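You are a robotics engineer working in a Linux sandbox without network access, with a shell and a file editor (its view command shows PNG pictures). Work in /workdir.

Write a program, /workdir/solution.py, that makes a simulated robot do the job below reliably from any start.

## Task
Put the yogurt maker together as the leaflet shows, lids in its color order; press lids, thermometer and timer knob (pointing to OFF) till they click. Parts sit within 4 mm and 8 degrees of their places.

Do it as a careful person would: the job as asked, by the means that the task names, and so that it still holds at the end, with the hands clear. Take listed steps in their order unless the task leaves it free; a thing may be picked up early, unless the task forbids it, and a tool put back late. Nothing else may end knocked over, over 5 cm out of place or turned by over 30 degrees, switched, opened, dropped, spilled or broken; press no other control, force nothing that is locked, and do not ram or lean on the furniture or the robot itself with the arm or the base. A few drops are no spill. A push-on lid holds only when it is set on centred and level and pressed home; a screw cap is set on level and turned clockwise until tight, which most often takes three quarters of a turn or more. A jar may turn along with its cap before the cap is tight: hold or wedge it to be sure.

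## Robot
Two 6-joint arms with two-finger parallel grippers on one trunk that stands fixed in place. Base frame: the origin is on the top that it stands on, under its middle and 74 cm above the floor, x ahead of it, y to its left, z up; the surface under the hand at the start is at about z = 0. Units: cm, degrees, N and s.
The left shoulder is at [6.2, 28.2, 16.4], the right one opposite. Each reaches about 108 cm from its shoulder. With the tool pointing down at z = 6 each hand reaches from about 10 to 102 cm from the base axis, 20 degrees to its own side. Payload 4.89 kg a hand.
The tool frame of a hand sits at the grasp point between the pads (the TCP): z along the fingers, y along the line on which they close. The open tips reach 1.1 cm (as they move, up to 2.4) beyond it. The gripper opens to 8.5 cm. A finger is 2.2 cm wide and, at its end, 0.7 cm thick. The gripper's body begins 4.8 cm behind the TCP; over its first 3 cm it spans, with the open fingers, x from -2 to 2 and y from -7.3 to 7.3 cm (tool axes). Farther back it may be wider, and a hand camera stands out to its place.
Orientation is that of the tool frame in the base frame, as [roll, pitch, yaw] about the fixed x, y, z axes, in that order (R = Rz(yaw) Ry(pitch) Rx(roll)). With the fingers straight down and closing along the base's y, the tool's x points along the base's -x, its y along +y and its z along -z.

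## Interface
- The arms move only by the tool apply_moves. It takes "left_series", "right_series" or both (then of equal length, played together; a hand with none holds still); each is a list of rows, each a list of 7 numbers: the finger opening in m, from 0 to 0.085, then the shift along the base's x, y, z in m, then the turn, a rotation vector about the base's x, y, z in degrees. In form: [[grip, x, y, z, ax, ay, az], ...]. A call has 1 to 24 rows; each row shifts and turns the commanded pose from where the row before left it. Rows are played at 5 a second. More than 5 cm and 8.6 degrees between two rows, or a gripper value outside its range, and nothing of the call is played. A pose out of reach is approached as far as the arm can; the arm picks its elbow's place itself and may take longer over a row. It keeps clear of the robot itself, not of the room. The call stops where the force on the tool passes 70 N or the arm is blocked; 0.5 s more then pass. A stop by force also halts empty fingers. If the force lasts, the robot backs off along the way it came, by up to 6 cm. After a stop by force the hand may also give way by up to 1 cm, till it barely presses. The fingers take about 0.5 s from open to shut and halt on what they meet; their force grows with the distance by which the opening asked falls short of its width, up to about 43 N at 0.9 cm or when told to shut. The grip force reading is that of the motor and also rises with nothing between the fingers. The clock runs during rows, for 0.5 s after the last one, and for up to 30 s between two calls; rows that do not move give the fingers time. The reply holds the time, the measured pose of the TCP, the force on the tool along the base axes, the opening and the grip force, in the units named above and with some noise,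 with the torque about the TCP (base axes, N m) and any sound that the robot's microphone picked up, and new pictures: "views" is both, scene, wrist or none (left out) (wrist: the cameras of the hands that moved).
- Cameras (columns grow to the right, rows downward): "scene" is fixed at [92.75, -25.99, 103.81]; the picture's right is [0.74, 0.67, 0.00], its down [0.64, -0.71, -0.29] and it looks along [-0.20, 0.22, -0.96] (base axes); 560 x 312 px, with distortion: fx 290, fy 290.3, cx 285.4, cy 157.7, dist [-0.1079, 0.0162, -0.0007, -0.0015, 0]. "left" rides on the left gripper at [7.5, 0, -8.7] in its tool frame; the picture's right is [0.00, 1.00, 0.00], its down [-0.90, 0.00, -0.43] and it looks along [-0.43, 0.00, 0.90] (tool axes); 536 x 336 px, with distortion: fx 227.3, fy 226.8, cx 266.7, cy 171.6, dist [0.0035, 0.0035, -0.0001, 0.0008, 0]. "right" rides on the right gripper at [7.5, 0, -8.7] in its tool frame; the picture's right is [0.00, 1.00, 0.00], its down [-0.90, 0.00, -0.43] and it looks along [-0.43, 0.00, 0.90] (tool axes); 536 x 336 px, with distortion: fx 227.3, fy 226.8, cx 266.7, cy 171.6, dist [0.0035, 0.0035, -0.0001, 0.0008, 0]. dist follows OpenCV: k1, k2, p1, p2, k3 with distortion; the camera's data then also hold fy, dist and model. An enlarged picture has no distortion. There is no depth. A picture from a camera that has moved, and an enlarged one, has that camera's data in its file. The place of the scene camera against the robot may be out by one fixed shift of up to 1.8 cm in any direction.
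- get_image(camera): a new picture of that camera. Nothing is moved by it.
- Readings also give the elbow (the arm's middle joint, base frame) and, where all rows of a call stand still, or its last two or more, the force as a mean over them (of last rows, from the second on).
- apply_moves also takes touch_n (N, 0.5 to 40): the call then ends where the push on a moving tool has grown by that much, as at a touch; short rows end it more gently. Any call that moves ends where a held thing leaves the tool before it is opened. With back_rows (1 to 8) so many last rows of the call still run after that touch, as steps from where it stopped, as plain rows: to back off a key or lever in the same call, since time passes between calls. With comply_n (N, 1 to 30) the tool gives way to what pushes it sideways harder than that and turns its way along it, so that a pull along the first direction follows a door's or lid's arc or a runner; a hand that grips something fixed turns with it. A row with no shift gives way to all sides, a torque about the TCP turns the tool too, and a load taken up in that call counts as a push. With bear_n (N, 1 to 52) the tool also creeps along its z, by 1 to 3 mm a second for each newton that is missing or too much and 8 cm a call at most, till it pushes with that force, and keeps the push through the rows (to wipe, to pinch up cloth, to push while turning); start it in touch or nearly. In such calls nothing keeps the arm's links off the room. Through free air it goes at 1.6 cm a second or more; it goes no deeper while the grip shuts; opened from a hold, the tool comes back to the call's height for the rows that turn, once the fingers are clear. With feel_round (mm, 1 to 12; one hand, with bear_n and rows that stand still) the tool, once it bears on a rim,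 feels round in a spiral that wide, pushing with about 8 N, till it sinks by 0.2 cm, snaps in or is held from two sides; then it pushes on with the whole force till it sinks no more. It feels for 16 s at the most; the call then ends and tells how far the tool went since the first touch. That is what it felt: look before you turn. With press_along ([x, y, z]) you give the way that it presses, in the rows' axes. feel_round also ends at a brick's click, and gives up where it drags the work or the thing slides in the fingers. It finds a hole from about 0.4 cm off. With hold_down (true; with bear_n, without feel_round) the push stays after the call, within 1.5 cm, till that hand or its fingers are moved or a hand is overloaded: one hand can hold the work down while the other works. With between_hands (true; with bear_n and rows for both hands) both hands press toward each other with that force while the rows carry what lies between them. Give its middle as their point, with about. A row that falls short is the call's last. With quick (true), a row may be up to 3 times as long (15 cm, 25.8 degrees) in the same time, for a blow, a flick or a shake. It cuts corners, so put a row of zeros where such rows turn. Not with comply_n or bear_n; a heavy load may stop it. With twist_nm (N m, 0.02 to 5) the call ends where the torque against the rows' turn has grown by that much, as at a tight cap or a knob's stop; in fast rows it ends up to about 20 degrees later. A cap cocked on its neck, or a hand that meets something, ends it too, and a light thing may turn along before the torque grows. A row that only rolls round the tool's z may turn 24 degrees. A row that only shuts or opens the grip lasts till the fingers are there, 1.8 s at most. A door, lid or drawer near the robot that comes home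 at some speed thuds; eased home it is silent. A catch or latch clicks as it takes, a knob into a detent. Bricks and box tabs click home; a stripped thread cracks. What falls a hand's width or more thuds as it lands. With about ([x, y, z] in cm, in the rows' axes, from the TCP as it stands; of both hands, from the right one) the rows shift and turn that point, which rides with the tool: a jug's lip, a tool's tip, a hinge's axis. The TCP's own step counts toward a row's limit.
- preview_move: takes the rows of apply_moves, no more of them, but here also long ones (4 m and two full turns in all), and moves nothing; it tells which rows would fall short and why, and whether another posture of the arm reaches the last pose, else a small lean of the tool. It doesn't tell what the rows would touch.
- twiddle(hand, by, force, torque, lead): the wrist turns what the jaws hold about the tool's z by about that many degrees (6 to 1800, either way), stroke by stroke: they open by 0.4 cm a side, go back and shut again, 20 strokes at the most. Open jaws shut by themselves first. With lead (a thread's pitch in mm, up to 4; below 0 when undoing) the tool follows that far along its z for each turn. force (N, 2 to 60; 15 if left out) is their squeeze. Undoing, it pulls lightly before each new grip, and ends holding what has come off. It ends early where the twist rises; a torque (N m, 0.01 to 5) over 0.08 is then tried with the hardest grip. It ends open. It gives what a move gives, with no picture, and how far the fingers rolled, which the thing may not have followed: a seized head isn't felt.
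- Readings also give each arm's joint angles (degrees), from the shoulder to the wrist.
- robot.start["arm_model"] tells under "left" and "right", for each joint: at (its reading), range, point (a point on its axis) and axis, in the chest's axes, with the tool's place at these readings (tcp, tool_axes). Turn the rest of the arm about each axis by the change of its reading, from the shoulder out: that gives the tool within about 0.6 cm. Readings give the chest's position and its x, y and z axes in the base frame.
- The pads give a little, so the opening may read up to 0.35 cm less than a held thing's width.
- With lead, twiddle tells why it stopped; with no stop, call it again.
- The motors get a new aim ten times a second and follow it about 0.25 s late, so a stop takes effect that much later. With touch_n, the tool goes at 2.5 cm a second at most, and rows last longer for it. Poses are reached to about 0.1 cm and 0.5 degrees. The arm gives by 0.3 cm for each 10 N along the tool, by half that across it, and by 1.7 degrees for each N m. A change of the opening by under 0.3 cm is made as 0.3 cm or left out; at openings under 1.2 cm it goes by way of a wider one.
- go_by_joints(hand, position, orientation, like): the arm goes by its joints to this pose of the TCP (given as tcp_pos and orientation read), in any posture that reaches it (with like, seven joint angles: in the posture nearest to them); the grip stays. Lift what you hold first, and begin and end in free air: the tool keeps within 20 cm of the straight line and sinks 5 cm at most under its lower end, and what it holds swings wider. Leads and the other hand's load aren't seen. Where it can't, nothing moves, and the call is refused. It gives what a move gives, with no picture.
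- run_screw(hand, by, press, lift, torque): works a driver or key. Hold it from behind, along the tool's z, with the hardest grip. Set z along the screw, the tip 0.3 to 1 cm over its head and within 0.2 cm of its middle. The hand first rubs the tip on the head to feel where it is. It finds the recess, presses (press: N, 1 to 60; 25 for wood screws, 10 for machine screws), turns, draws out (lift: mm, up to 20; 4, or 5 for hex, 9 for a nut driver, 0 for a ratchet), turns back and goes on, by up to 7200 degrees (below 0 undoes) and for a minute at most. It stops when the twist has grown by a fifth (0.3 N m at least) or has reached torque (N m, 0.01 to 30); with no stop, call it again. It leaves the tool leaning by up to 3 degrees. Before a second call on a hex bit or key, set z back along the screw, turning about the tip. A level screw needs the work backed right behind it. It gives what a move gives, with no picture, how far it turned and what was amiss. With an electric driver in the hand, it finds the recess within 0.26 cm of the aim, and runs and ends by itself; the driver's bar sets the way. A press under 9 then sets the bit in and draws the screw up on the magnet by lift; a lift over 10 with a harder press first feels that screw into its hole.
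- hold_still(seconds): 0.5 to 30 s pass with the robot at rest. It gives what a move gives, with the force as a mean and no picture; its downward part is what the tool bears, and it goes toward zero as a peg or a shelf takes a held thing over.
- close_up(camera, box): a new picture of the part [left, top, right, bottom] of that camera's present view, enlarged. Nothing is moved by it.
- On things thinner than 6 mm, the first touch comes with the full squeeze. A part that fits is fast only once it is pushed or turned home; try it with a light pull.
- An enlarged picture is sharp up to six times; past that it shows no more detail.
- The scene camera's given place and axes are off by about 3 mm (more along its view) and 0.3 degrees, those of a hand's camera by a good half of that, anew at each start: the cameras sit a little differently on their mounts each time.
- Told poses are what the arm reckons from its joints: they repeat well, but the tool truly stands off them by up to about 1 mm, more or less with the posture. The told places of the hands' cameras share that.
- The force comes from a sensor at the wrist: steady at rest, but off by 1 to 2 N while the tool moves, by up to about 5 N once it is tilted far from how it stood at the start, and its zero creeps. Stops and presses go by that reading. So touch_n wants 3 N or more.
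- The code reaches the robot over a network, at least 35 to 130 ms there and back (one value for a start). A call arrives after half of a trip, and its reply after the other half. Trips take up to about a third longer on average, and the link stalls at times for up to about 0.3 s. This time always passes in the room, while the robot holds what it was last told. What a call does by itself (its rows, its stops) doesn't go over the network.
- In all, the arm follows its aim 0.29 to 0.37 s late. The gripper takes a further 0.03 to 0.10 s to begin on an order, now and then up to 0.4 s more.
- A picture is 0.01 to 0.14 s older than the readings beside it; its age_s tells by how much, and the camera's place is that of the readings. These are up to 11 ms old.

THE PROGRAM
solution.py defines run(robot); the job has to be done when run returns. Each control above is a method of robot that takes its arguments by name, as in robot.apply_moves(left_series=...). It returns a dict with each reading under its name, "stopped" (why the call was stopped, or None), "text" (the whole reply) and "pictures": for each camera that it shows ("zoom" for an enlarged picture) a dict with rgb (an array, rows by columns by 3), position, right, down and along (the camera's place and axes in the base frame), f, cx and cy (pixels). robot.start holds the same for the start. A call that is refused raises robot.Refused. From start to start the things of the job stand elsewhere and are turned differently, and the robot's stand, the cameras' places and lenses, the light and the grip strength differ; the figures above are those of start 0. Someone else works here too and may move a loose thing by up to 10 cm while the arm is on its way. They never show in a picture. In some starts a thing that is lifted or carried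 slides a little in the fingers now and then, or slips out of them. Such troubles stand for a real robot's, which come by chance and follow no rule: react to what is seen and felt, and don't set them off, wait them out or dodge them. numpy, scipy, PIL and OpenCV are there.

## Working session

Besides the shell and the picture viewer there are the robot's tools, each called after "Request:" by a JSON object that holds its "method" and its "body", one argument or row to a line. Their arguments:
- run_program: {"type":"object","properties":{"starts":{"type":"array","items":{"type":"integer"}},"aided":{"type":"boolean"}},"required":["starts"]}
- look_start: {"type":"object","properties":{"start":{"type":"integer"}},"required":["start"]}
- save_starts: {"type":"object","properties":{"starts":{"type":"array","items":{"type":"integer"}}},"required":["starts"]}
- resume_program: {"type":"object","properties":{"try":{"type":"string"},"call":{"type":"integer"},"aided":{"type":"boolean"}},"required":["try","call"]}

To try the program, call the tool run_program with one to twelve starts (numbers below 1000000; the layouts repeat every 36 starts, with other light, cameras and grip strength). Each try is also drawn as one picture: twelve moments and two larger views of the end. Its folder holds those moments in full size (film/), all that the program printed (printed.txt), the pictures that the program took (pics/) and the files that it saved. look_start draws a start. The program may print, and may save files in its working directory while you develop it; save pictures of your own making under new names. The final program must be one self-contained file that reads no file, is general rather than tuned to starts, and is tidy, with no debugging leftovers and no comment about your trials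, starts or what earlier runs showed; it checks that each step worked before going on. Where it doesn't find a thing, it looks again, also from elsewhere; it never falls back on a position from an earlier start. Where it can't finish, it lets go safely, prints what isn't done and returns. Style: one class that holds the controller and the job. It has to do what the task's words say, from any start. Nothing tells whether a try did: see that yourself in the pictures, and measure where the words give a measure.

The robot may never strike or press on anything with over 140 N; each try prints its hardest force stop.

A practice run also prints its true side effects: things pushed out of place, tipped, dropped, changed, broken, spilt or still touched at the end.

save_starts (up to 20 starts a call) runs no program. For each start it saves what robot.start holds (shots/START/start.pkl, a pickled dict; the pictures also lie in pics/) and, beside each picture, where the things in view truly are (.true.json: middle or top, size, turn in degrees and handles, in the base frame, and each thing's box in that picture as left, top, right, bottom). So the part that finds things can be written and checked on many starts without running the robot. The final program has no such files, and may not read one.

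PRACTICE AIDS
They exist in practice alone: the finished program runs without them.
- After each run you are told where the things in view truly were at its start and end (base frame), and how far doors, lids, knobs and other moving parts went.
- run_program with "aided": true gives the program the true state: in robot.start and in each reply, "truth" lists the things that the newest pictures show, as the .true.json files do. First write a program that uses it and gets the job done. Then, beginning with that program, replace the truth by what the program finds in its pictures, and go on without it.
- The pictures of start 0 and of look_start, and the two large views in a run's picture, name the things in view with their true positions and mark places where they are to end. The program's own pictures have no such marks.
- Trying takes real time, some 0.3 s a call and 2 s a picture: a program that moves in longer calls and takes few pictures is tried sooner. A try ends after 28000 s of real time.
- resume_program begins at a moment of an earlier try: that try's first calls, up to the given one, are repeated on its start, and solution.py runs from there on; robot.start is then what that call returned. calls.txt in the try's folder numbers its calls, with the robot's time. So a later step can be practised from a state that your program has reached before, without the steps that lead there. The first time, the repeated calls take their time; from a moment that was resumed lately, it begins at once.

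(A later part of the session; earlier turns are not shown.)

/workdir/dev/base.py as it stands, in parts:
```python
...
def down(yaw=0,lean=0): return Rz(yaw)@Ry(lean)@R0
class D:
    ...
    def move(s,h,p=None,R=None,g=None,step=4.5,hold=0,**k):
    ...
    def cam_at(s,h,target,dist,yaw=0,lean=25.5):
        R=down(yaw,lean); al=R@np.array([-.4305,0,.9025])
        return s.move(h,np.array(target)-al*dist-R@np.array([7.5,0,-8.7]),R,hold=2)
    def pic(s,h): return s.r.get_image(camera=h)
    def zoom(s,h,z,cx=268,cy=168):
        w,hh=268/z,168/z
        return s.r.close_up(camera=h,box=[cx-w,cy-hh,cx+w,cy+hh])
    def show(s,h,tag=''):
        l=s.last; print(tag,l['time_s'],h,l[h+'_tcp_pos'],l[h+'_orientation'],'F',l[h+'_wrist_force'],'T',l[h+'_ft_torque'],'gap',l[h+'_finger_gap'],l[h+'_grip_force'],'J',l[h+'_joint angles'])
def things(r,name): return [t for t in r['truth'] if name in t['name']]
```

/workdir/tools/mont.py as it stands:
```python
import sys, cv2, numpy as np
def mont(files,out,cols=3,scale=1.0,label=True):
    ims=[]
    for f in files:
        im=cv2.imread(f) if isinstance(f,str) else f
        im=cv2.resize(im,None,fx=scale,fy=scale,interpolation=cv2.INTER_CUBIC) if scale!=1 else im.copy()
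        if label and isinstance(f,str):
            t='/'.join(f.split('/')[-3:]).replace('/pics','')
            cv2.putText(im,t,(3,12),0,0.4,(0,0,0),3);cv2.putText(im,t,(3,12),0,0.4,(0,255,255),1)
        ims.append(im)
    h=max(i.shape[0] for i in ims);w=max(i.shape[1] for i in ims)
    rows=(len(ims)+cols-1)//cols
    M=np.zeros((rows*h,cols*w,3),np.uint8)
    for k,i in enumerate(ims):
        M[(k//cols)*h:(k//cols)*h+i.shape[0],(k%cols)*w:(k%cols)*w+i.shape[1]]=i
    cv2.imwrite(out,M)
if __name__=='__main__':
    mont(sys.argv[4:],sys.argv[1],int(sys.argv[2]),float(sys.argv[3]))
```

View /workdir/v/a.png

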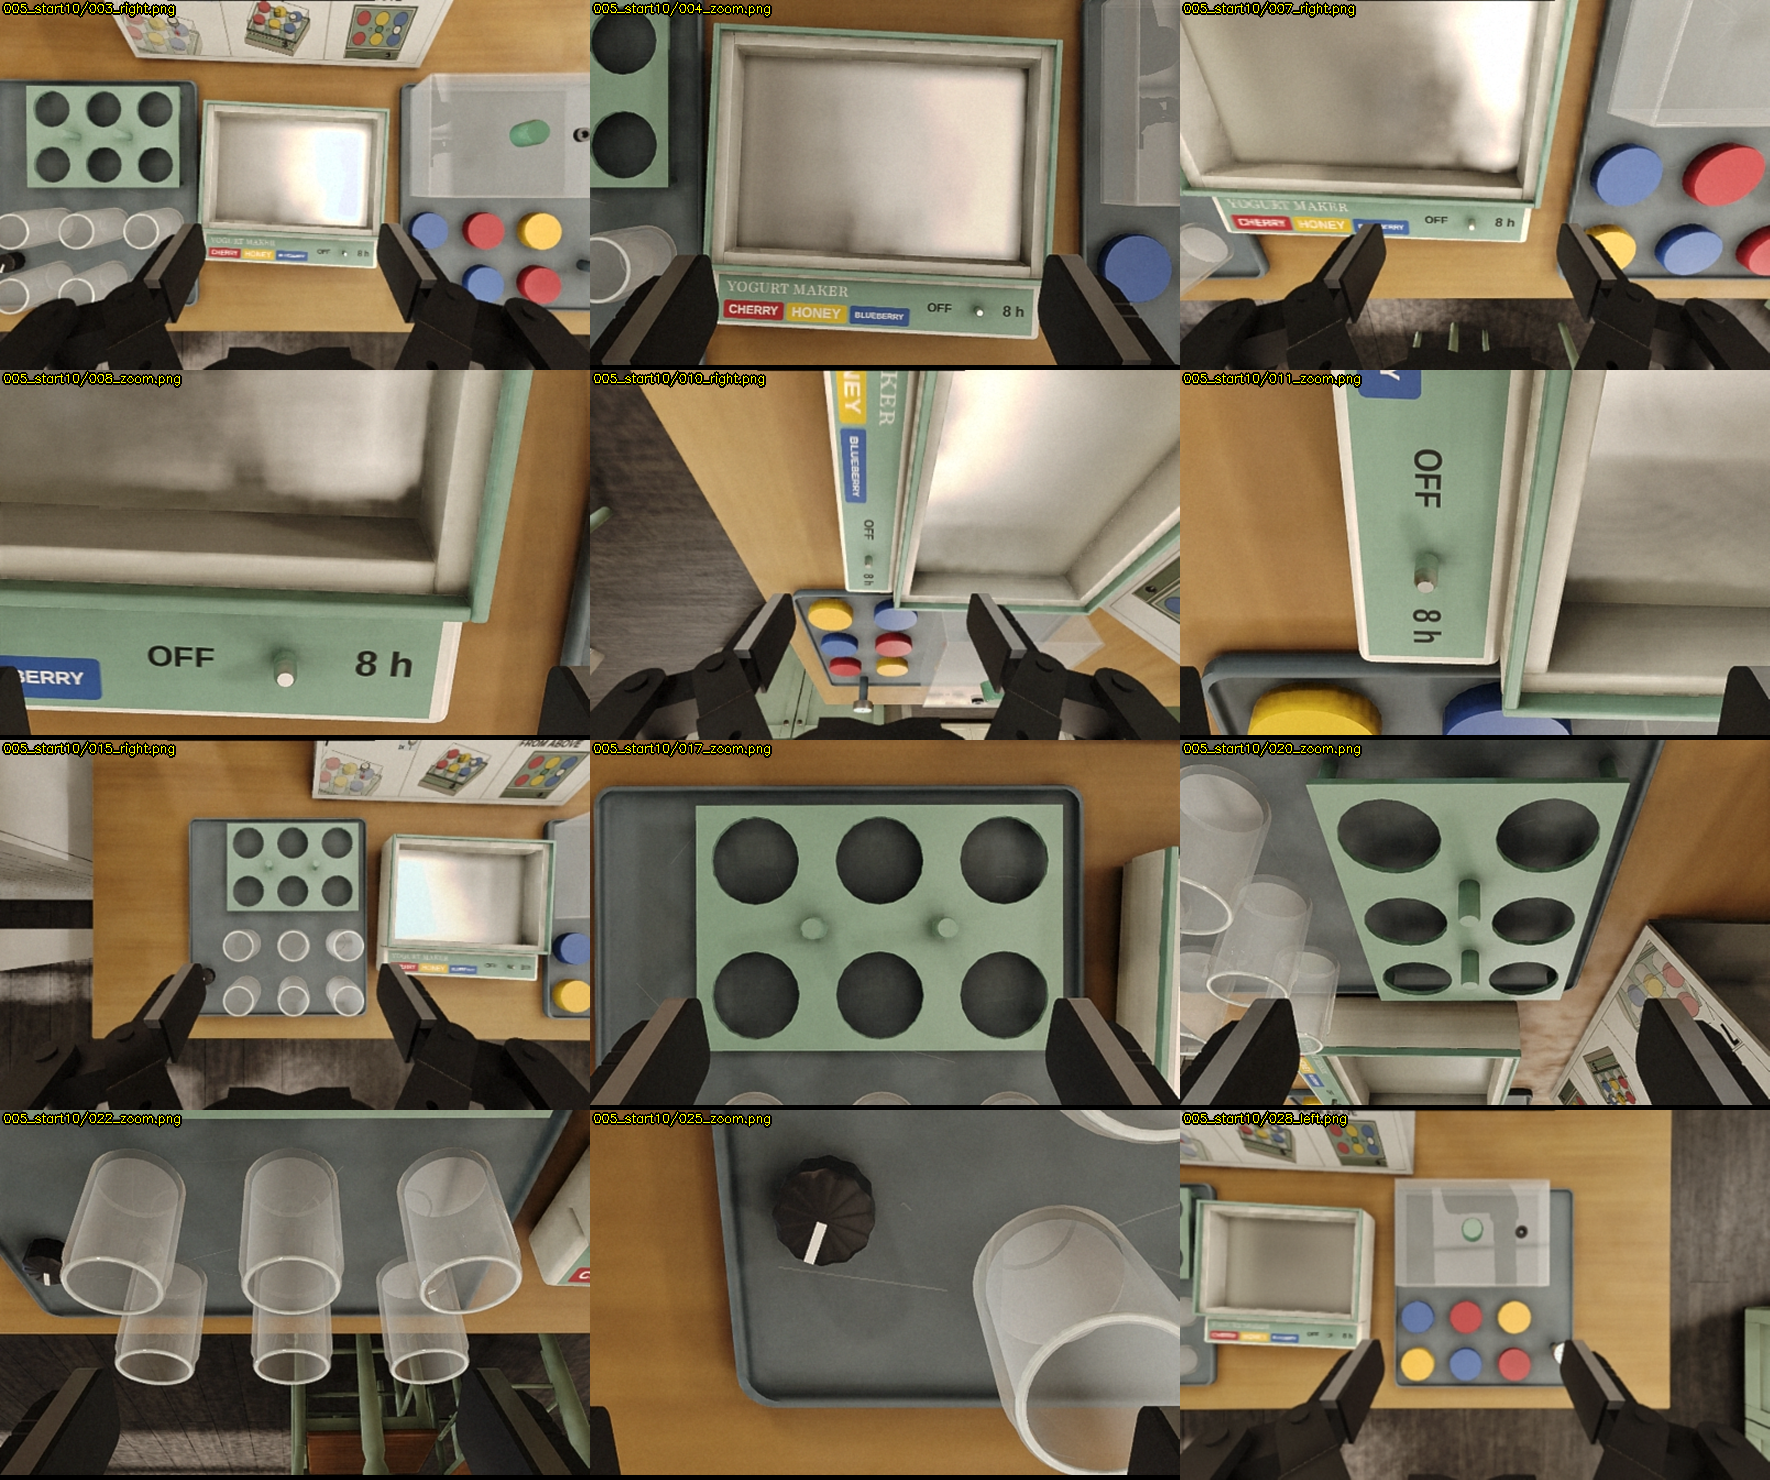

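```bash
cd /workdir; python3 tools/mont.py v/a.png 3 1.1 $(ls runs/005_start10/pics/*.png | sed -n '16,23p'); cat runs/005_start10/pics/031_zoom.json; ls runs/005_start10/pics/ | grep -v png | tr '\n' ' '
```

```text
{"position": [54.33, 32.05, 34.02], "right": [-0.0002, 1.0, -0.0028], "down": [1.0, 0.0002, -0.0011], "along": [-0.0011, -0.0028, -1.0], "f": 403.6, "cx": 266.1, "cy": 172.2, "age_s": 0.039}000_left.json 000_right.json 000_scene.json 003_right.json 004_zoom.json 007_right.json 008_zoom.json 010_right.json 011_zoom.json 015_right.json 017_zoom.json 020_zoom.json 022_zoom.json 025_zoom.json 028_left.json 031_zoom.json 033_zoom.json 036_zoom.json 038_zoom.json 041_left.json 043_left.json 045_left.json 048_left.json 
```

View /workdir/v/a.png

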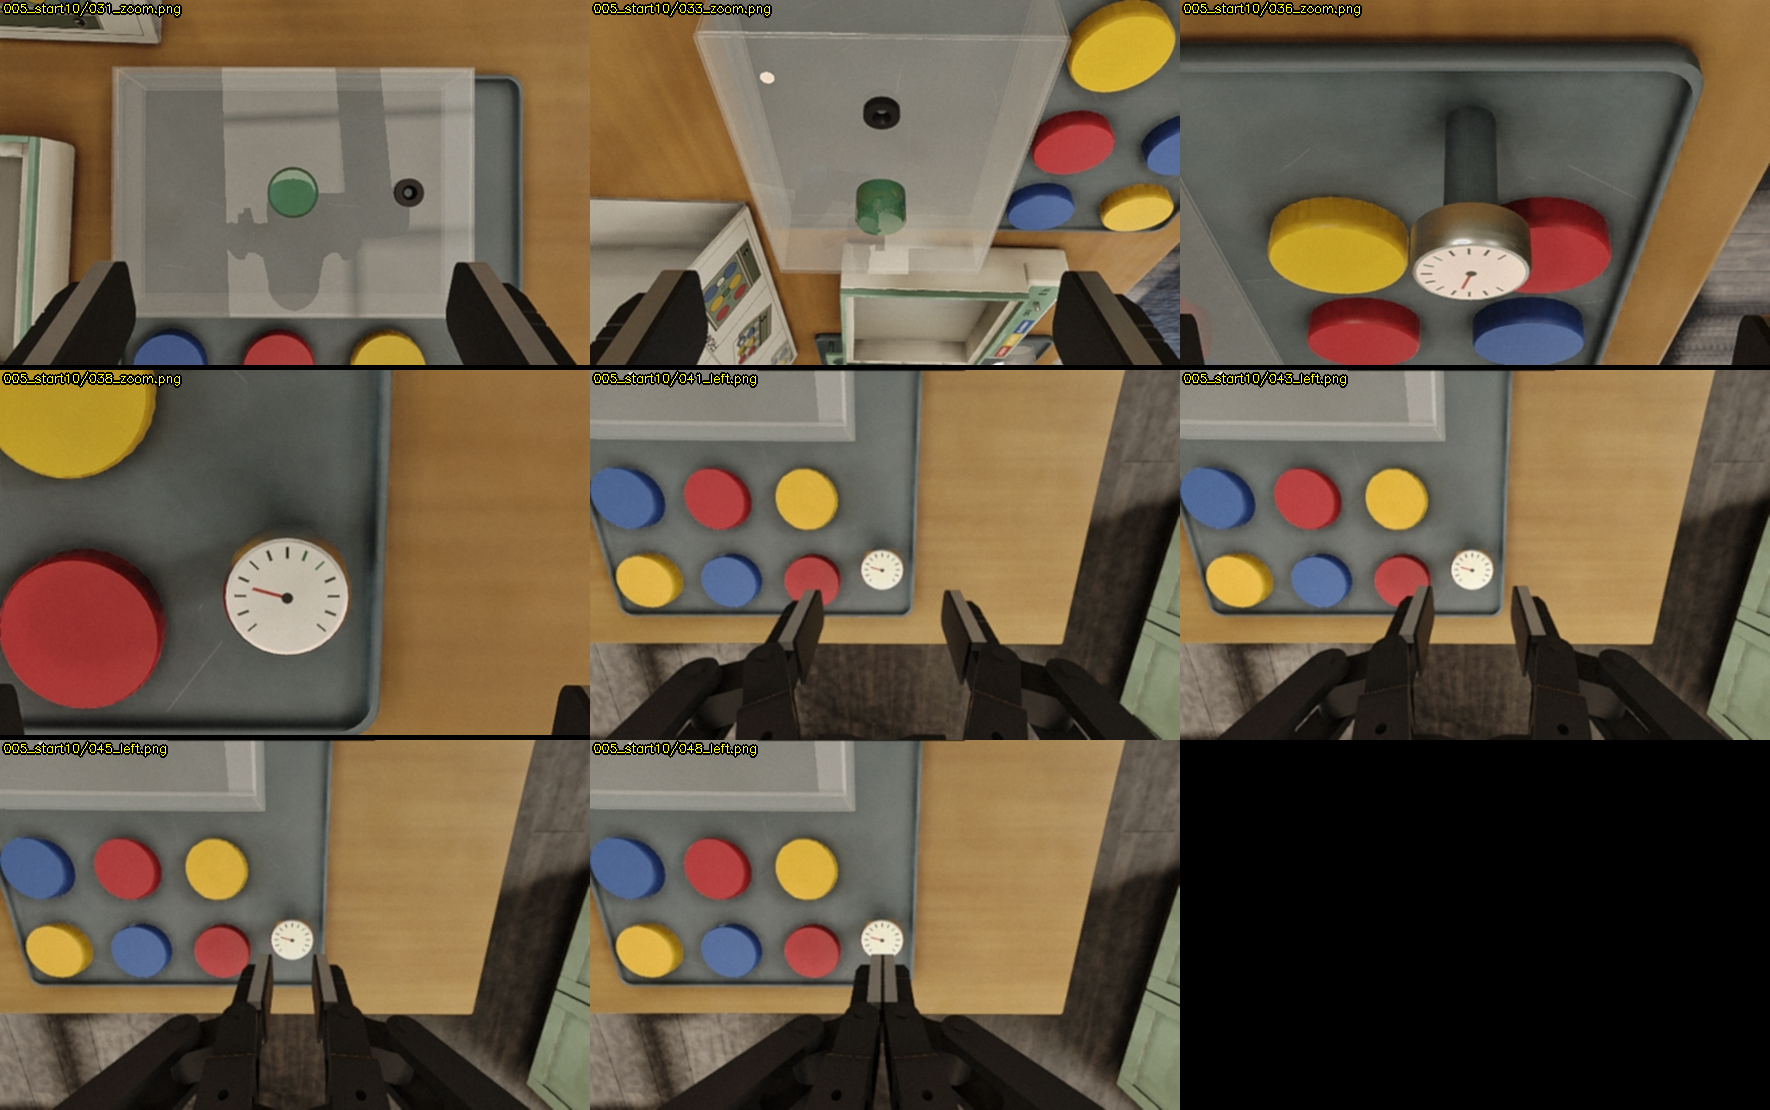

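```bash
cd /workdir; cat > tools/geo.py <<'E'
import json, cv2, numpy as np
def load(p):
    p=p.replace('.png','')
    d=json.load(open(p+'.json')); d['rgb']=cv2.imread(p+'.png')[:,:,::-1].copy()
    for k in('position','right','down','along'): d[k]=np.array(d[k],float)
    return d
def proj(c,P):
    P=np.asarray(P,float)-c['position']
    x=P@c['right']/(P@c['along']); y=P@c['down']/(P@c['along'])
    if 'dist' in c:
        k1,k2,p1,p2,k3=c['dist']; r2=x*x+y*y; s=1+k1*r2+k2*r2**2+k3*r2**3
        x,y=x*s+2*p1*x*y+p2*(r2+2*x*x),y*s+p1*(r2+2*y*y)+2*p2*x*y
    return np.stack([c['f']*x+c['cx'],c.get('fy',c['f'])*y+c['cy']],-1)
def ray(c,u,v):
    x=(u-c['cx'])/c['f'];y=(v-c['cy'])/c.get('fy',c['f'])
    return c['along']+x*c['right']+y*c['down']
def hit(c,u,v,z):
    r=ray(c,u,v); return c['position']+r*(z-c['position'][2])/r[2]
def tri(obs):
    A=np.zeros((3,3));b=np.zeros(3)
    for c,u,v in obs:
        r=ray(c,u,v);r/=np.linalg.norm(r);M=np.eye(3)-np.outer(r,r);A+=M;b+=M@c['position']
    return np.linalg.solve(A,b)
def rect(c,org,yaw,z,ur,vr,s=40,grid=True):
    a=np.radians(yaw);eu=np.array([np.cos(a),np.sin(a),0]);ev=np.array([-np.sin(a),np.cos(a),0])
    U,V=np.meshgrid(np.arange(ur[0],ur[1],1/s),np.arange(vr[1],vr[0],-1/s))
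    P=np.array([org[0],org[1],z])+U[...,None]*eu+V[...,None]*ev
    q=proj(c,P).astype(np.float32)
    im=cv2.remap(c['rgb'][:,:,::-1].copy(),q[...,0],q[...,1],cv2.INTER_CUBIC)
    if grid:
        for u in range(int(np.ceil(ur[0])),int(ur[1])+1):
            for v in range(int(np.ceil(vr[0])),int(vr[1])+1):
                cv2.circle(im,(int(round((u-ur[0])*s)),int(round((vr[1]-v)*s))),1,(255,0,255),-1)
            cv2.putText(im,str(u),(int((u-ur[0])*s)-6,12),0,.4,(0,255,255),1)
        for v in range(int(np.ceil(vr[0])),int(vr[1])+1): cv2.putText(im,str(v),(0,int((vr[1]-v)*s)+4),0,.4,(0,255,255),1)
    return im
E
python3 - <<'E'
import sys; sys.path.insert(0,'tools')
from geo import *; from mont import mont
P='runs/005_start10/pics/'
c=load(P+'004_zoom')
a=rect(c,(60.9,3.2),87,5.7,(-13,13),(-12,12),34)
b=rect(load(P+'017_zoom'),(53.9,-23.4),90,2.9,(-13,13),(-12,12),34)
mont([a,b],'v/a.png',2)
E
```

```text
(no output)
```

View /workdir/v/a.png

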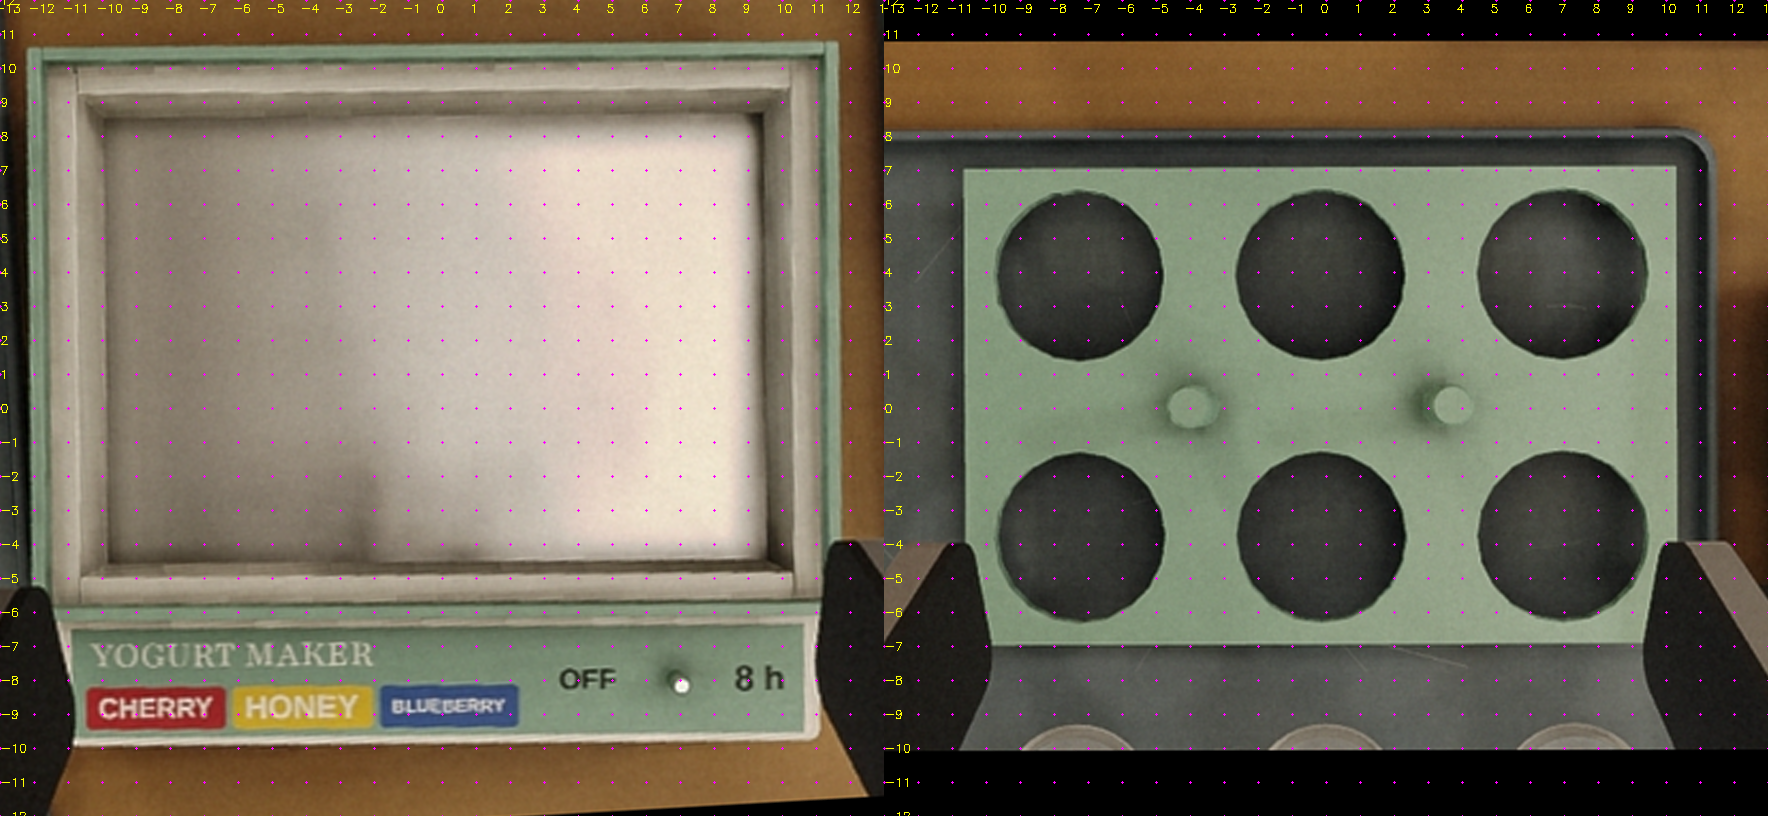

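```bash
cd /workdir; cat > dev/s2.py <<'E'
def run(robot):
    d=D(robot); S=robot.start
    b=np.array(things(S,'base')[0]['centre']); rk=np.array(things(S,'rack')[0]['centre']); cv=np.array(things(S,'cover')[0]['centre']); th=np.array(things(S,'thermo')[0]['centre'])
    d.move('left',[50,45,35])
    # base by yaw sweep
    for yaw in (0,90,150,-90,-170):
        if yaw==-90: d.move('right',R=down(0))
        d.move('right',[b[0],b[1],18],down(yaw),hold=2); d.show('right'); d.pic('right')
    d.move('right',R=down(-90));d.move('right',R=down(0))
    d.move('right',[b[0]+4,b[1],25],down(0,25),hold=2); d.pic('right')
    d.move('right',[b[0]-2,b[1],35],down(0,0),hold=2); d.pic('right')
    d.move('right',[b[0],b[1],30],down(90,0),hold=2); d.move('right',[b[0],b[1],30],down(140,0),hold=2); d.pic('right')
    d.move('right',[b[0],b[1]-20,25],down(0,0))
    kn=np.array([72.2,-39.1,1.5])
    d.move('right',[kn[0],kn[1]-8,22],down(90))
    d.cam_at('right',kn,22,yaw=90,lean=-45); d.show('right'); d.zoom('right',4)
    d.cam_at('right',[74.4,-31.2,4],30,yaw=60,lean=-45); d.show('right'); d.zoom('right',4)
    d.cam_at('right',kn,24,yaw=90,lean=0); d.show('right'); d.zoom('right',4)
    d.cam_at('right',kn,24,yaw=0,lean=0); d.show('right'); d.zoom('right',4)
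    d.move('right',[60,-50,20],down(0))
    for g in (8.5,6.5,5,3,0.5):
        d.move('right',[60,-50,4],down(0),g=g,hold=4)
        r=d.move('right',[60,-50,0],step=0.2,touch_n=4); d.show('right','touch'); 
        d.r.hold_still(seconds=0.5)
        d.last=d.r.hold_still(seconds=0.5); d.show('right','rest')
    print(r['text'])
    d.move('right',[60,-50,20],down(0),g=8.5)
    d.move('right',[50,-45,35],down(0))
    for yaw in (0,-90,-150,90,170):
        if yaw==90: d.move('left',R=down(0))
        d.move('left',[b[0],b[1],18],down(yaw),hold=2); d.show('left'); d.pic('left')
    d.move('left',R=down(90));d.move('left',[cv[0],cv[1]+7,25],down(0))
    d.cam_at('left',[cv[0],cv[1]+7.1,7],20,yaw=0,lean=0); d.show('left'); d.zoom('left',3)
    d.move('left',[cv[0],cv[1]+17,25],down(-90))
    d.cam_at('left',[cv[0],cv[1]+5,7],28,yaw=-90,lean=-45); d.show('left'); d.zoom('left',4)
    d.cam_at('left',[cv[0],cv[1],4],34,yaw=-90,lean=-45); d.show('left'); d.zoom('left',2)
    d.cam_at('left',th,24,yaw=-90,lean=-45); d.show('left'); d.zoom('left',4)
    d.cam_at('left',[75,39,1],24,yaw=-90,lean=0); d.show('left'); d.zoom('left',3)
E
cat dev/base.py dev/s2.py > solution.py; python3 -c "import cv2,scipy,numpy; print(cv2.__version__,scipy.__version__,numpy.__version__, hasattr(cv2,'SIFT_create'))"
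```

```text
4.12.0 1.16.1 2.3.5 True
```

Request:
{"method": "run_program", "body": {
  "starts": [10],
  "aided": true
}}

```text
start 10: the program ran to its end; ended at 129 s after 78 calls; force stops 1, the hardest at 100 N; side effects: none; picture: runs/006_start10/film.png
truly, at the start (base frame, cm): yogurt maker base middle [60.9, 3.2, 2.9], turned 87.0 degrees; jar rack middle [53.9, -23.4, 2.8], turned 90.0 degrees; yogurt jar middle [74.4, -31.2, 3.9], turned 90.0 degrees; yogurt jar middle [66.5, -31.2, 3.9], turned 90.0 degrees; yogurt jar middle [74.3, -23.3, 3.9], turned 90.0 degrees; yogurt jar middle [66.4, -23.3, 3.9], turned 90.0 degrees; yogurt jar middle [74.3, -15.4, 3.9], turned 90.0 degrees; yogurt jar middle [66.4, -15.4, 3.9], turned 90.0 degrees; clear cover middle [54.3, 32.0, 4.4], turned 90.0 degrees; red jar lid middle [67.2, 31.0, 1.1], turned 90.0 degrees; red jar lid middle [75.0, 39.0, 1.1], turned 90.0 degrees; yellow jar lid middle [75.0, 23.0, 1.1], turned 90.0 degrees; yellow jar lid middle [67.2, 39.0, 1.1], turned 90.0 degrees; blue jar lid middle [75.0, 31.0, 1.1], turned 90.0 degrees; blue jar lid middle [67.2, 23.0, 1.1], turned 90.0 degrees; dial thermometer middle [72.3, 45.8, 3.4], turned 90.0 degrees
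truly, at the end (base frame, cm): yogurt maker base middle [60.9, 3.2, 2.9], turned 87.0 degrees; jar rack middle [53.9, -23.4, 2.8], turned 90.0 degrees; yogurt jar middle [74.4, -31.2, 3.9], turned 90.0 degrees; yogurt jar middle [66.5, -31.2, 3.9], turned 90.0 degrees; yogurt jar middle [74.3, -23.3, 3.9], turned 90.0 degrees; yogurt jar middle [66.4, -23.3, 3.9], turned 90.0 degrees; yogurt jar middle [74.3, -15.4, 3.9], turned 90.0 degrees; yogurt jar middle [66.4, -15.4, 3.9], turned 90.0 degrees; clear cover middle [54.3, 32.0, 4.4], turned 90.0 degrees; red jar lid middle [67.2, 31.0, 1.1], turned 90.0 degrees; red jar lid middle [75.0, 39.0, 1.1], turned 90.0 degrees; yellow jar lid middle [75.0, 23.0, 1.1], turned 90.0 degrees; yellow jar lid middle [67.2, 39.0, 1.1], turned 90.0 degrees; blue jar lid middle [75.0, 31.0, 1.1], turned 90.0 degrees; blue jar lid middle [67.2, 23.0, 1.1], turned 90.0 degrees; dial thermometer middle [72.3, 45.8, 3.4], turned 90.0 degrees
: 85.9
left_tcp_pos: [49.99, 45.02, 34.96]
left_orientation: [180.0, 0.0, 180.0]
left_wrist_force: [-0.7, -0.4, 0.8]
left_ft_torque: [0.06, -0.1, 0.01]
left_finger_gap: 8.52
left_grip_force: 0.0
left_joint angles: [-21.6, -9.8, 0.0, 98.5, 88.8, 90.0, -21.6]
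left_elbow: [-0.4, 38.69, 58.31]
right_tcp_pos: [60.03, -49.97, 2.41]
right_orientation: [179.6, 0.0, 179.8]
right_wrist_force: [-0.1, 0.1, 1.2]
right_ft_torque: [-0.01, -0.01, 0.03]
right_finger_gap: 0.48
right_grip_force: 0.2
right_joint angles: [-22.7, 22.9, 0.0, 114.7, 137.4, 89.7, -22.5]
right_elbow: [21.51, -47.7, 55.61]
right joints allow a turn about the tool's z of: [190.0, -150.0]
chest position: [0.01, -0.01, 16.4]
chest axes: [[1.0, 0.0, 0.0], [0.0, 1.0, 0.0], [0.0, 0.0, 1.0]]
stops so far: 1, the hardest at 100 N
stopped in row 10 (right hand): the force on the tool changed by as much as was asked; the commanded pose now lies on the row's line, as far along as the tool got
 94.5 left [60.87, 3.23, 17.99] [180.0, 0.1, 180.0] F [-0.6, -0.3, 0.6] T [0.04, -0.07, 0.01] gap 8.52 0.2 J [23.8, 26.0, 0.0, 82.5, 108.5, 90.0, 23.7]
 97.8 left [60.85, 3.2, 17.96] [-179.9, 0.0, 89.9] F [0.1, -0.6, 0.4] T [0.09, 0.03, 0.0] gap 8.52 0.0 J [23.8, 26.0, 0.0, 82.4, 108.4, 89.9, -66.3]
 100.5 left [60.92, 3.23, 18.06] [179.8, -0.1, 30.3] F [-0.4, 0.1, 0.7] T [0.01, -0.06, 0.0] gap 8.52 0.1 J [23.7, 25.9, 0.0, 82.6, 108.8, 90.0, -126.0]
 108.2 left [60.89, 3.21, 18.04] [-179.9, 0.0, -90.1] F [-0.3, -0.7, 0.6] T [0.11, -0.05, 0.01] gap 8.52 0.0 J [23.8, 26.0, 0.0, 82.4, 108.6, 90.0, 113.6]
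 110.7 left [61.03, 3.4, 17.99] [179.5, -0.1, -28.2] F [-0.5, -0.5, 0.3] T [0.06, -0.07, -0.01] gap 8.52 0.1 J [23.4, 26.0, 0.0, 82.5, 108.5, 89.5, 175.2]
 117.5 left [53.21, 39.12, 16.42] [179.9, 0.2, -179.7] F [-0.2, -0.4, 0.9] T [0.06, -0.03, 0.03] gap 8.52 0.0 J [-12.9, 0.8, 0.0, 117.1, 118.1, 90.1, -12.6]
 122.7 left [54.34, 52.0, 15.5] [-179.7, 44.7, 90.5] F [-1.5, -0.3, -0.6] T [-0.02, -0.19, 0.17] gap 8.52 0.1 J [-43.2, 15.2, 0.0, 103.9, 85.0, 59.1, -142.6]
 124.0 left [54.25, 52.51, 14.44] [179.6, 44.9, 89.5] F [-1.9, -0.2, -0.4] T [0.0, -0.23, 0.2] gap 8.52 0.0 J [-43.7, 16.3, 0.0, 104.3, 86.0, 59.3, -143.8]
 126.2 left [72.32, 57.0, 10.57] [-179.7, 45.3, 90.2] F [-1.3, 0.2, -1.1] T [-0.1, -0.16, 0.13] gap 8.52 0.1 J [-36.3, 41.2, 0.0, 72.2, 82.5, 55.2, -136.2]
 128.5 left [75.04, 41.8, 14.06] [179.7, -0.1, 89.9] F [-0.7, 0.2, 0.8] T [-0.03, -0.09, 0.01] gap 8.52 0.1 J [-11.0, 30.1, 0.0, 82.3, 112.8, 90.1, -101.1]
```

```bash
cd /workdir; grep -E "^(STOP|touch|rest| [0-9])" runs/006_start10/printed.txt | cut -c1-200 | head -32;  python3 tools/mont.py v/a.png 3 1.1 $(ls runs/006_start10/pics/*.png | sed -n '9,15p;21,25p')
```

```text
 4.0 right [60.85, 3.2, 18.03] [180.0, -0.1, -180.0] F [-0.1, -0.4, 0.2] T [0.06, -0.01, 0.02] gap 8.52 0.1 J [28.6, 31.2, 0.0, 74.3, 105.5, 89.9, 28.6]
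 7.3 right [60.87, 3.19, 18.04] [179.8, 0.1, -90.1] F [0.0, -0.3, 0.1] T [0.04, -0.02, 0.0] gap 8.52 0.1 J [28.6, 31.2, 0.0, 74.2, 105.4, 89.9, -61.4]
 10.1 right [60.88, 3.2, 18.03] [-179.9, 0.1, -29.8] F [-0.5, -0.2, 0.2] T [0.03, -0.09, 0.01] gap 8.52 0.1 J [28.5, 31.2, 0.0, 74.4, 105.6, 89.8, -121.6]
 17.7 right [60.87, 3.17, 17.99] [-179.9, -0.1, 90.2] F [0.1, -0.2, 0.0] T [0.02, 0.0, 0.02] gap 8.52 0.1 J [28.5, 31.3, 0.0, 74.3, 105.5, 89.9, 118.4]
 20.1 right [60.94, 3.04, 17.96] [-179.8, 0.0, 33.2] F [-0.3, 0.2, 0.2] T [-0.04, -0.03, 0.0] gap 8.52 0.0 J [28.4, 31.2, 0.0, 74.5, 105.7, 89.8, 175.2]
STOP stopped in row 6 (right hand): the force on the tool passed its limit at 100 N (the readings are from after the stop); the commanded pose is now the measured one
 43.0 right [72.25, -47.73, 13.98] [179.9, 25.5, -89.9] F [-0.5, 0.6, 0.1] T [-0.05, -0.1, -0.08] gap 8.52 0.0 J [-25.0, 29.8, 0.0, 83.5, 101.8, 67.0, -117.4]
 45.2 right [66.01, -45.79, 13.18] [179.8, 45.5, -120.2] F [-0.9, 0.5, -0.5] T [0.02, -0.15, -0.19] gap 8.52 0.2 J [-34.2, 18.6, 0.0, 112.5, 126.6, 44.7, -96.0]
 47.7 right [72.24, -41.93, 14.4] [-179.9, -0.1, -89.8] F [0.0, -0.4, 0.1] T [0.05, -0.02, -0.01] gap 8.52 0.1 J [-11.6, 26.5, 0.0, 87.4, 114.0, 90.1, -101.8]
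 51.1 right [69.28, -39.12, 14.56] [-180.0, 0.1, -179.9] F [0.1, -0.5, 0.2] T [0.08, 0.0, -0.02] gap 8.52 0.0 J [-9.6, 22.8, 0.0, 92.6, 115.6, 90.0, -9.7]
STOP stopped in row 18 (right hand): the force on the tool changed by as much as was asked; the commanded pose now lies on the row's line, as far along as the tool got
touch 59.3 right [60.06, -49.98, 1.07] [179.9, -0.1, -179.9] F [-0.1, 0.4, 1.1] T [-0.08, -0.01, 0.0] gap 8.52 0.3 J [-22.6, 24.4, 0.0, 115.2, 139.4, 89.9, -22.7]
rest 61.4 right [60.05, -49.98, 1.07] [179.9, -0.1, -179.9] F [0.1, 0.1, 0.8] T [-0.03, 0.0, 0.01] gap 8.52 0.2 J [-22.6, 24.4, 0.0, 115.1, 139.4, 89.9, -22.7]
STOP stopped in row 14 (right hand): the force on the tool changed by as much as was asked; the commanded pose now lies on the row's line, as far along as the tool got
touch 66.4 right [59.95, -49.97, 1.76] [-179.8, 0.0, -179.9] F [-0.4, -0.2, 1.1] T [0.05, -0.04, 0.01] gap 6.51 0.7 J [-22.6, 23.5, 0.0, 115.1, 138.7, 90.2, -22.7]
rest 68.5 right [59.95, -49.97, 1.77] [-179.8, 0.0, -179.9] F [-0.1, -0.3, 0.6] T [0.07, 0.01, 0.0] gap 6.51 0.5 J [-22.5, 23.5, 0.0, 115.2, 138.8, 90.2, -22.6]
STOP stopped in row 12 (right hand): the force on the tool changed by as much as was asked; the commanded pose now lies on the row's line, as far along as the tool got
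touch 73.1 right [59.99, -50.03, 2.09] [-179.8, 0.0, -179.9] F [0.0, -0.1, 1.1] T [0.02, -0.01, 0.01] gap 5.04 0.4 J [-22.6, 23.2, 0.0, 114.9, 138.2, 90.2, -22.7]
rest 75.2 right [59.99, -50.03, 2.09] [-179.8, 0.0, -179.9] F [-0.1, 0.1, 0.9] T [0.0, 0.0, 0.0] gap 5.04 0.4 J [-22.6, 23.2, 0.0, 115.0, 138.2, 90.2, -22.7]
STOP stopped in row 10 (right hand): the force on the tool changed by as much as was asked; the commanded pose now lies on the row's line, as far along as the tool got
touch 79.5 right [60.01, -49.99, 2.35] [-179.8, 0.0, -179.9] F [-0.1, 0.0, 1.1] T [0.0, 0.01, 0.01] gap 3.03 0.2 J [-22.5, 22.9, 0.0, 114.8, 137.8, 90.2, -22.6]
rest 81.6 right [60.01, -49.98, 2.35] [-179.8, 0.0, -179.9] F [0.0, 0.0, 0.7] T [-0.02, -0.01, 0.02] gap 3.03 0.0 J [-22.5, 22.9, 0.0, 114.8, 137.8, 90.2, -22.6]
STOP stopped in row 10 (right hand): the force on the tool changed by as much as was asked; the commanded pose now lies on the row's line, as far along as the tool got
touch 85.9 right [60.03, -49.97, 2.41] [179.6, 0.0, 179.8] F [-0.1, 0.1, 1.2] T [-0.01, -0.01, 0.03] gap 0.48 0.2 J [-22.7, 22.9, 0.0, 114.7, 137.4, 89.7, -22.5]
rest 88.0 right [60.03, -49.97, 2.41] [179.6, 0.0, 179.8] F [-0.1, -0.2, 0.8] T [0.04, -0.02, 0.02] gap 0.48 0.1 J [-22.7, 22.9, 0.0, 114.7, 137.4, 89.7, -22.5]
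 94.5 left [60.87, 3.23, 17.99] [180.0, 0.1, 180.0] F [-0.6, -0.3, 0.6] T [0.04, -0.07, 0.01] gap 8.52 0.2 J [23.8, 26.0, 0.0, 82.5, 108.5, 90.0, 23.7]
 97.8 left [60.85, 3.2, 17.96] [-179.9, 0.0, 89.9] F [0.1, -0.6, 0.4] T [0.09, 0.03, 0.0] gap 8.52 0.0 J [23.8, 26.0, 0.0, 82.4, 108.4, 89.9, -66.3]
 100.5 left [60.92, 3.23, 18.06] [179.8, -0.1, 30.3] F [-0.4, 0.1, 0.7] T [0.01, -0.06, 0.0] gap 8.52 0.1 J [23.7, 25.9, 0.0, 82.6, 108.8, 90.0, -126.0]
 108.2 left [60.89, 3.21, 18.04] [-179.9, 0.0, -90.1] F [-0.3, -0.7, 0.6] T [0.11, -0.05, 0.01] gap 8.52 0.0 J [23.8, 26.0, 0.0, 82.4, 108.6, 90.0, 113.6]
 110.7 left [61.03, 3.4, 17.99] [179.5, -0.1, -28.2] F [-0.5, -0.5, 0.3] T [0.06, -0.07, -0.01] gap 8.52 0.1 J [23.4, 26.0, 0.0, 82.5, 108.5, 89.5, 175.2]
 117.5 left [53.21, 39.12, 16.42] [179.9, 0.2, -179.7] F [-0.2, -0.4, 0.9] T [0.06, -0.03, 0.03] gap 8.52 0.0 J [-12.9, 0.8, 0.0, 117.1, 118.1, 90.1, -12.6]
 122.7 left [54.34, 52.0, 15.5] [-179.7, 44.7, 90.5] F [-1.5, -0.3, -0.6] T [-0.02, -0.19, 0.17] gap 8.52 0.1 J [-43.2, 15.2, 0.0, 103.9, 85.0, 59.1, -142.6]
```

View /workdir/v/a.png

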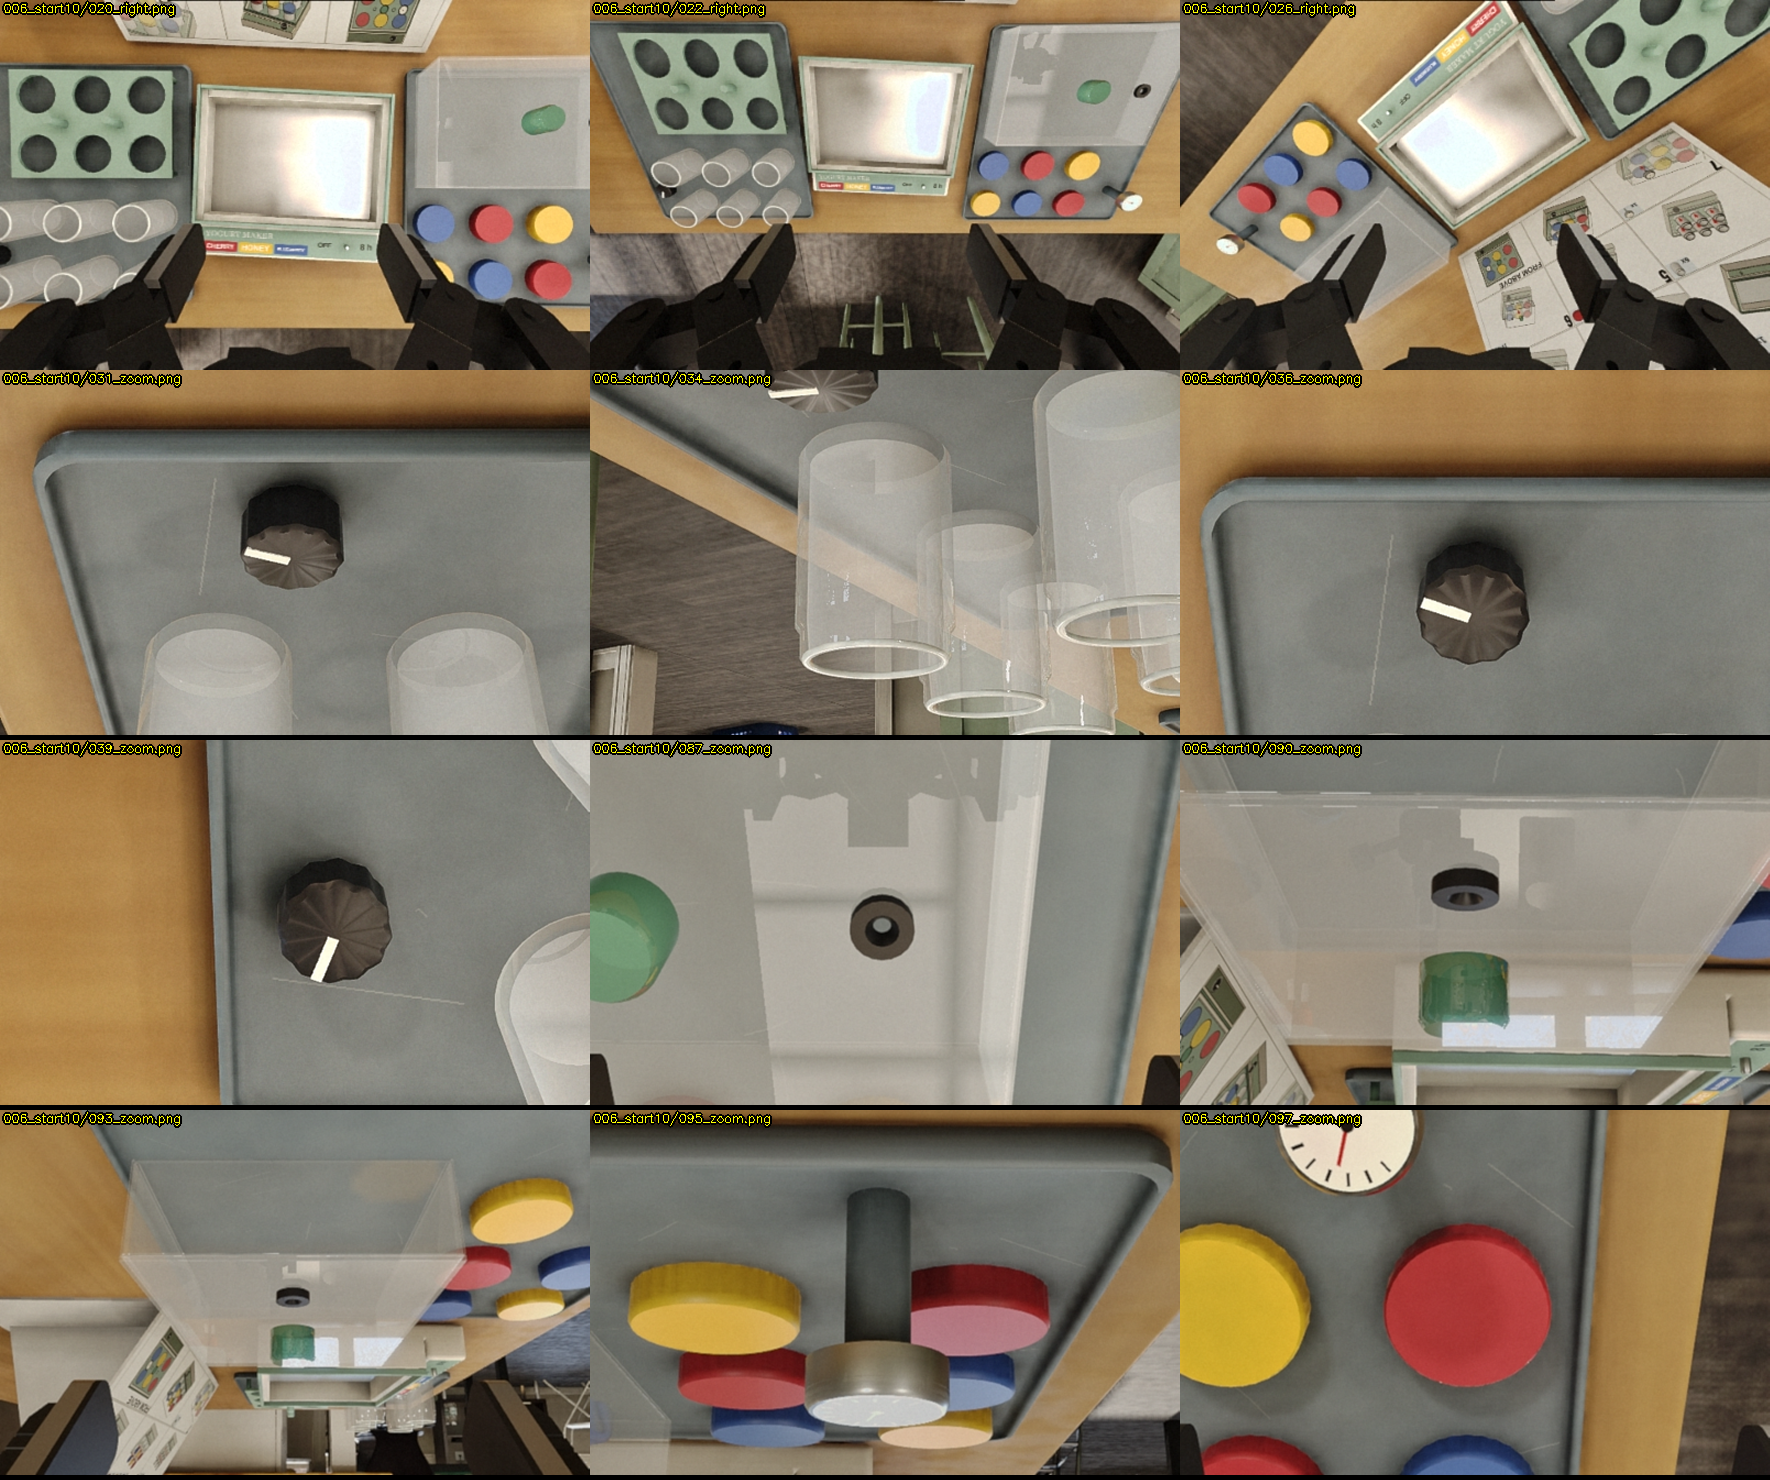

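```bash
cd /workdir; ls runs/006_start10/film; python3 tools/mont.py v/a.png 2 1.2 $(ls runs/006_start10/film/*.png | sed -n '4,7p')
```

```text
00_0s.png
01_14s.png
02_25s.png
03_32s.png
04_45s.png
05_59s.png
06_73s.png
07_86s.png
08_98s.png
09_105s.png
10_117s.png
11_129s.png
```

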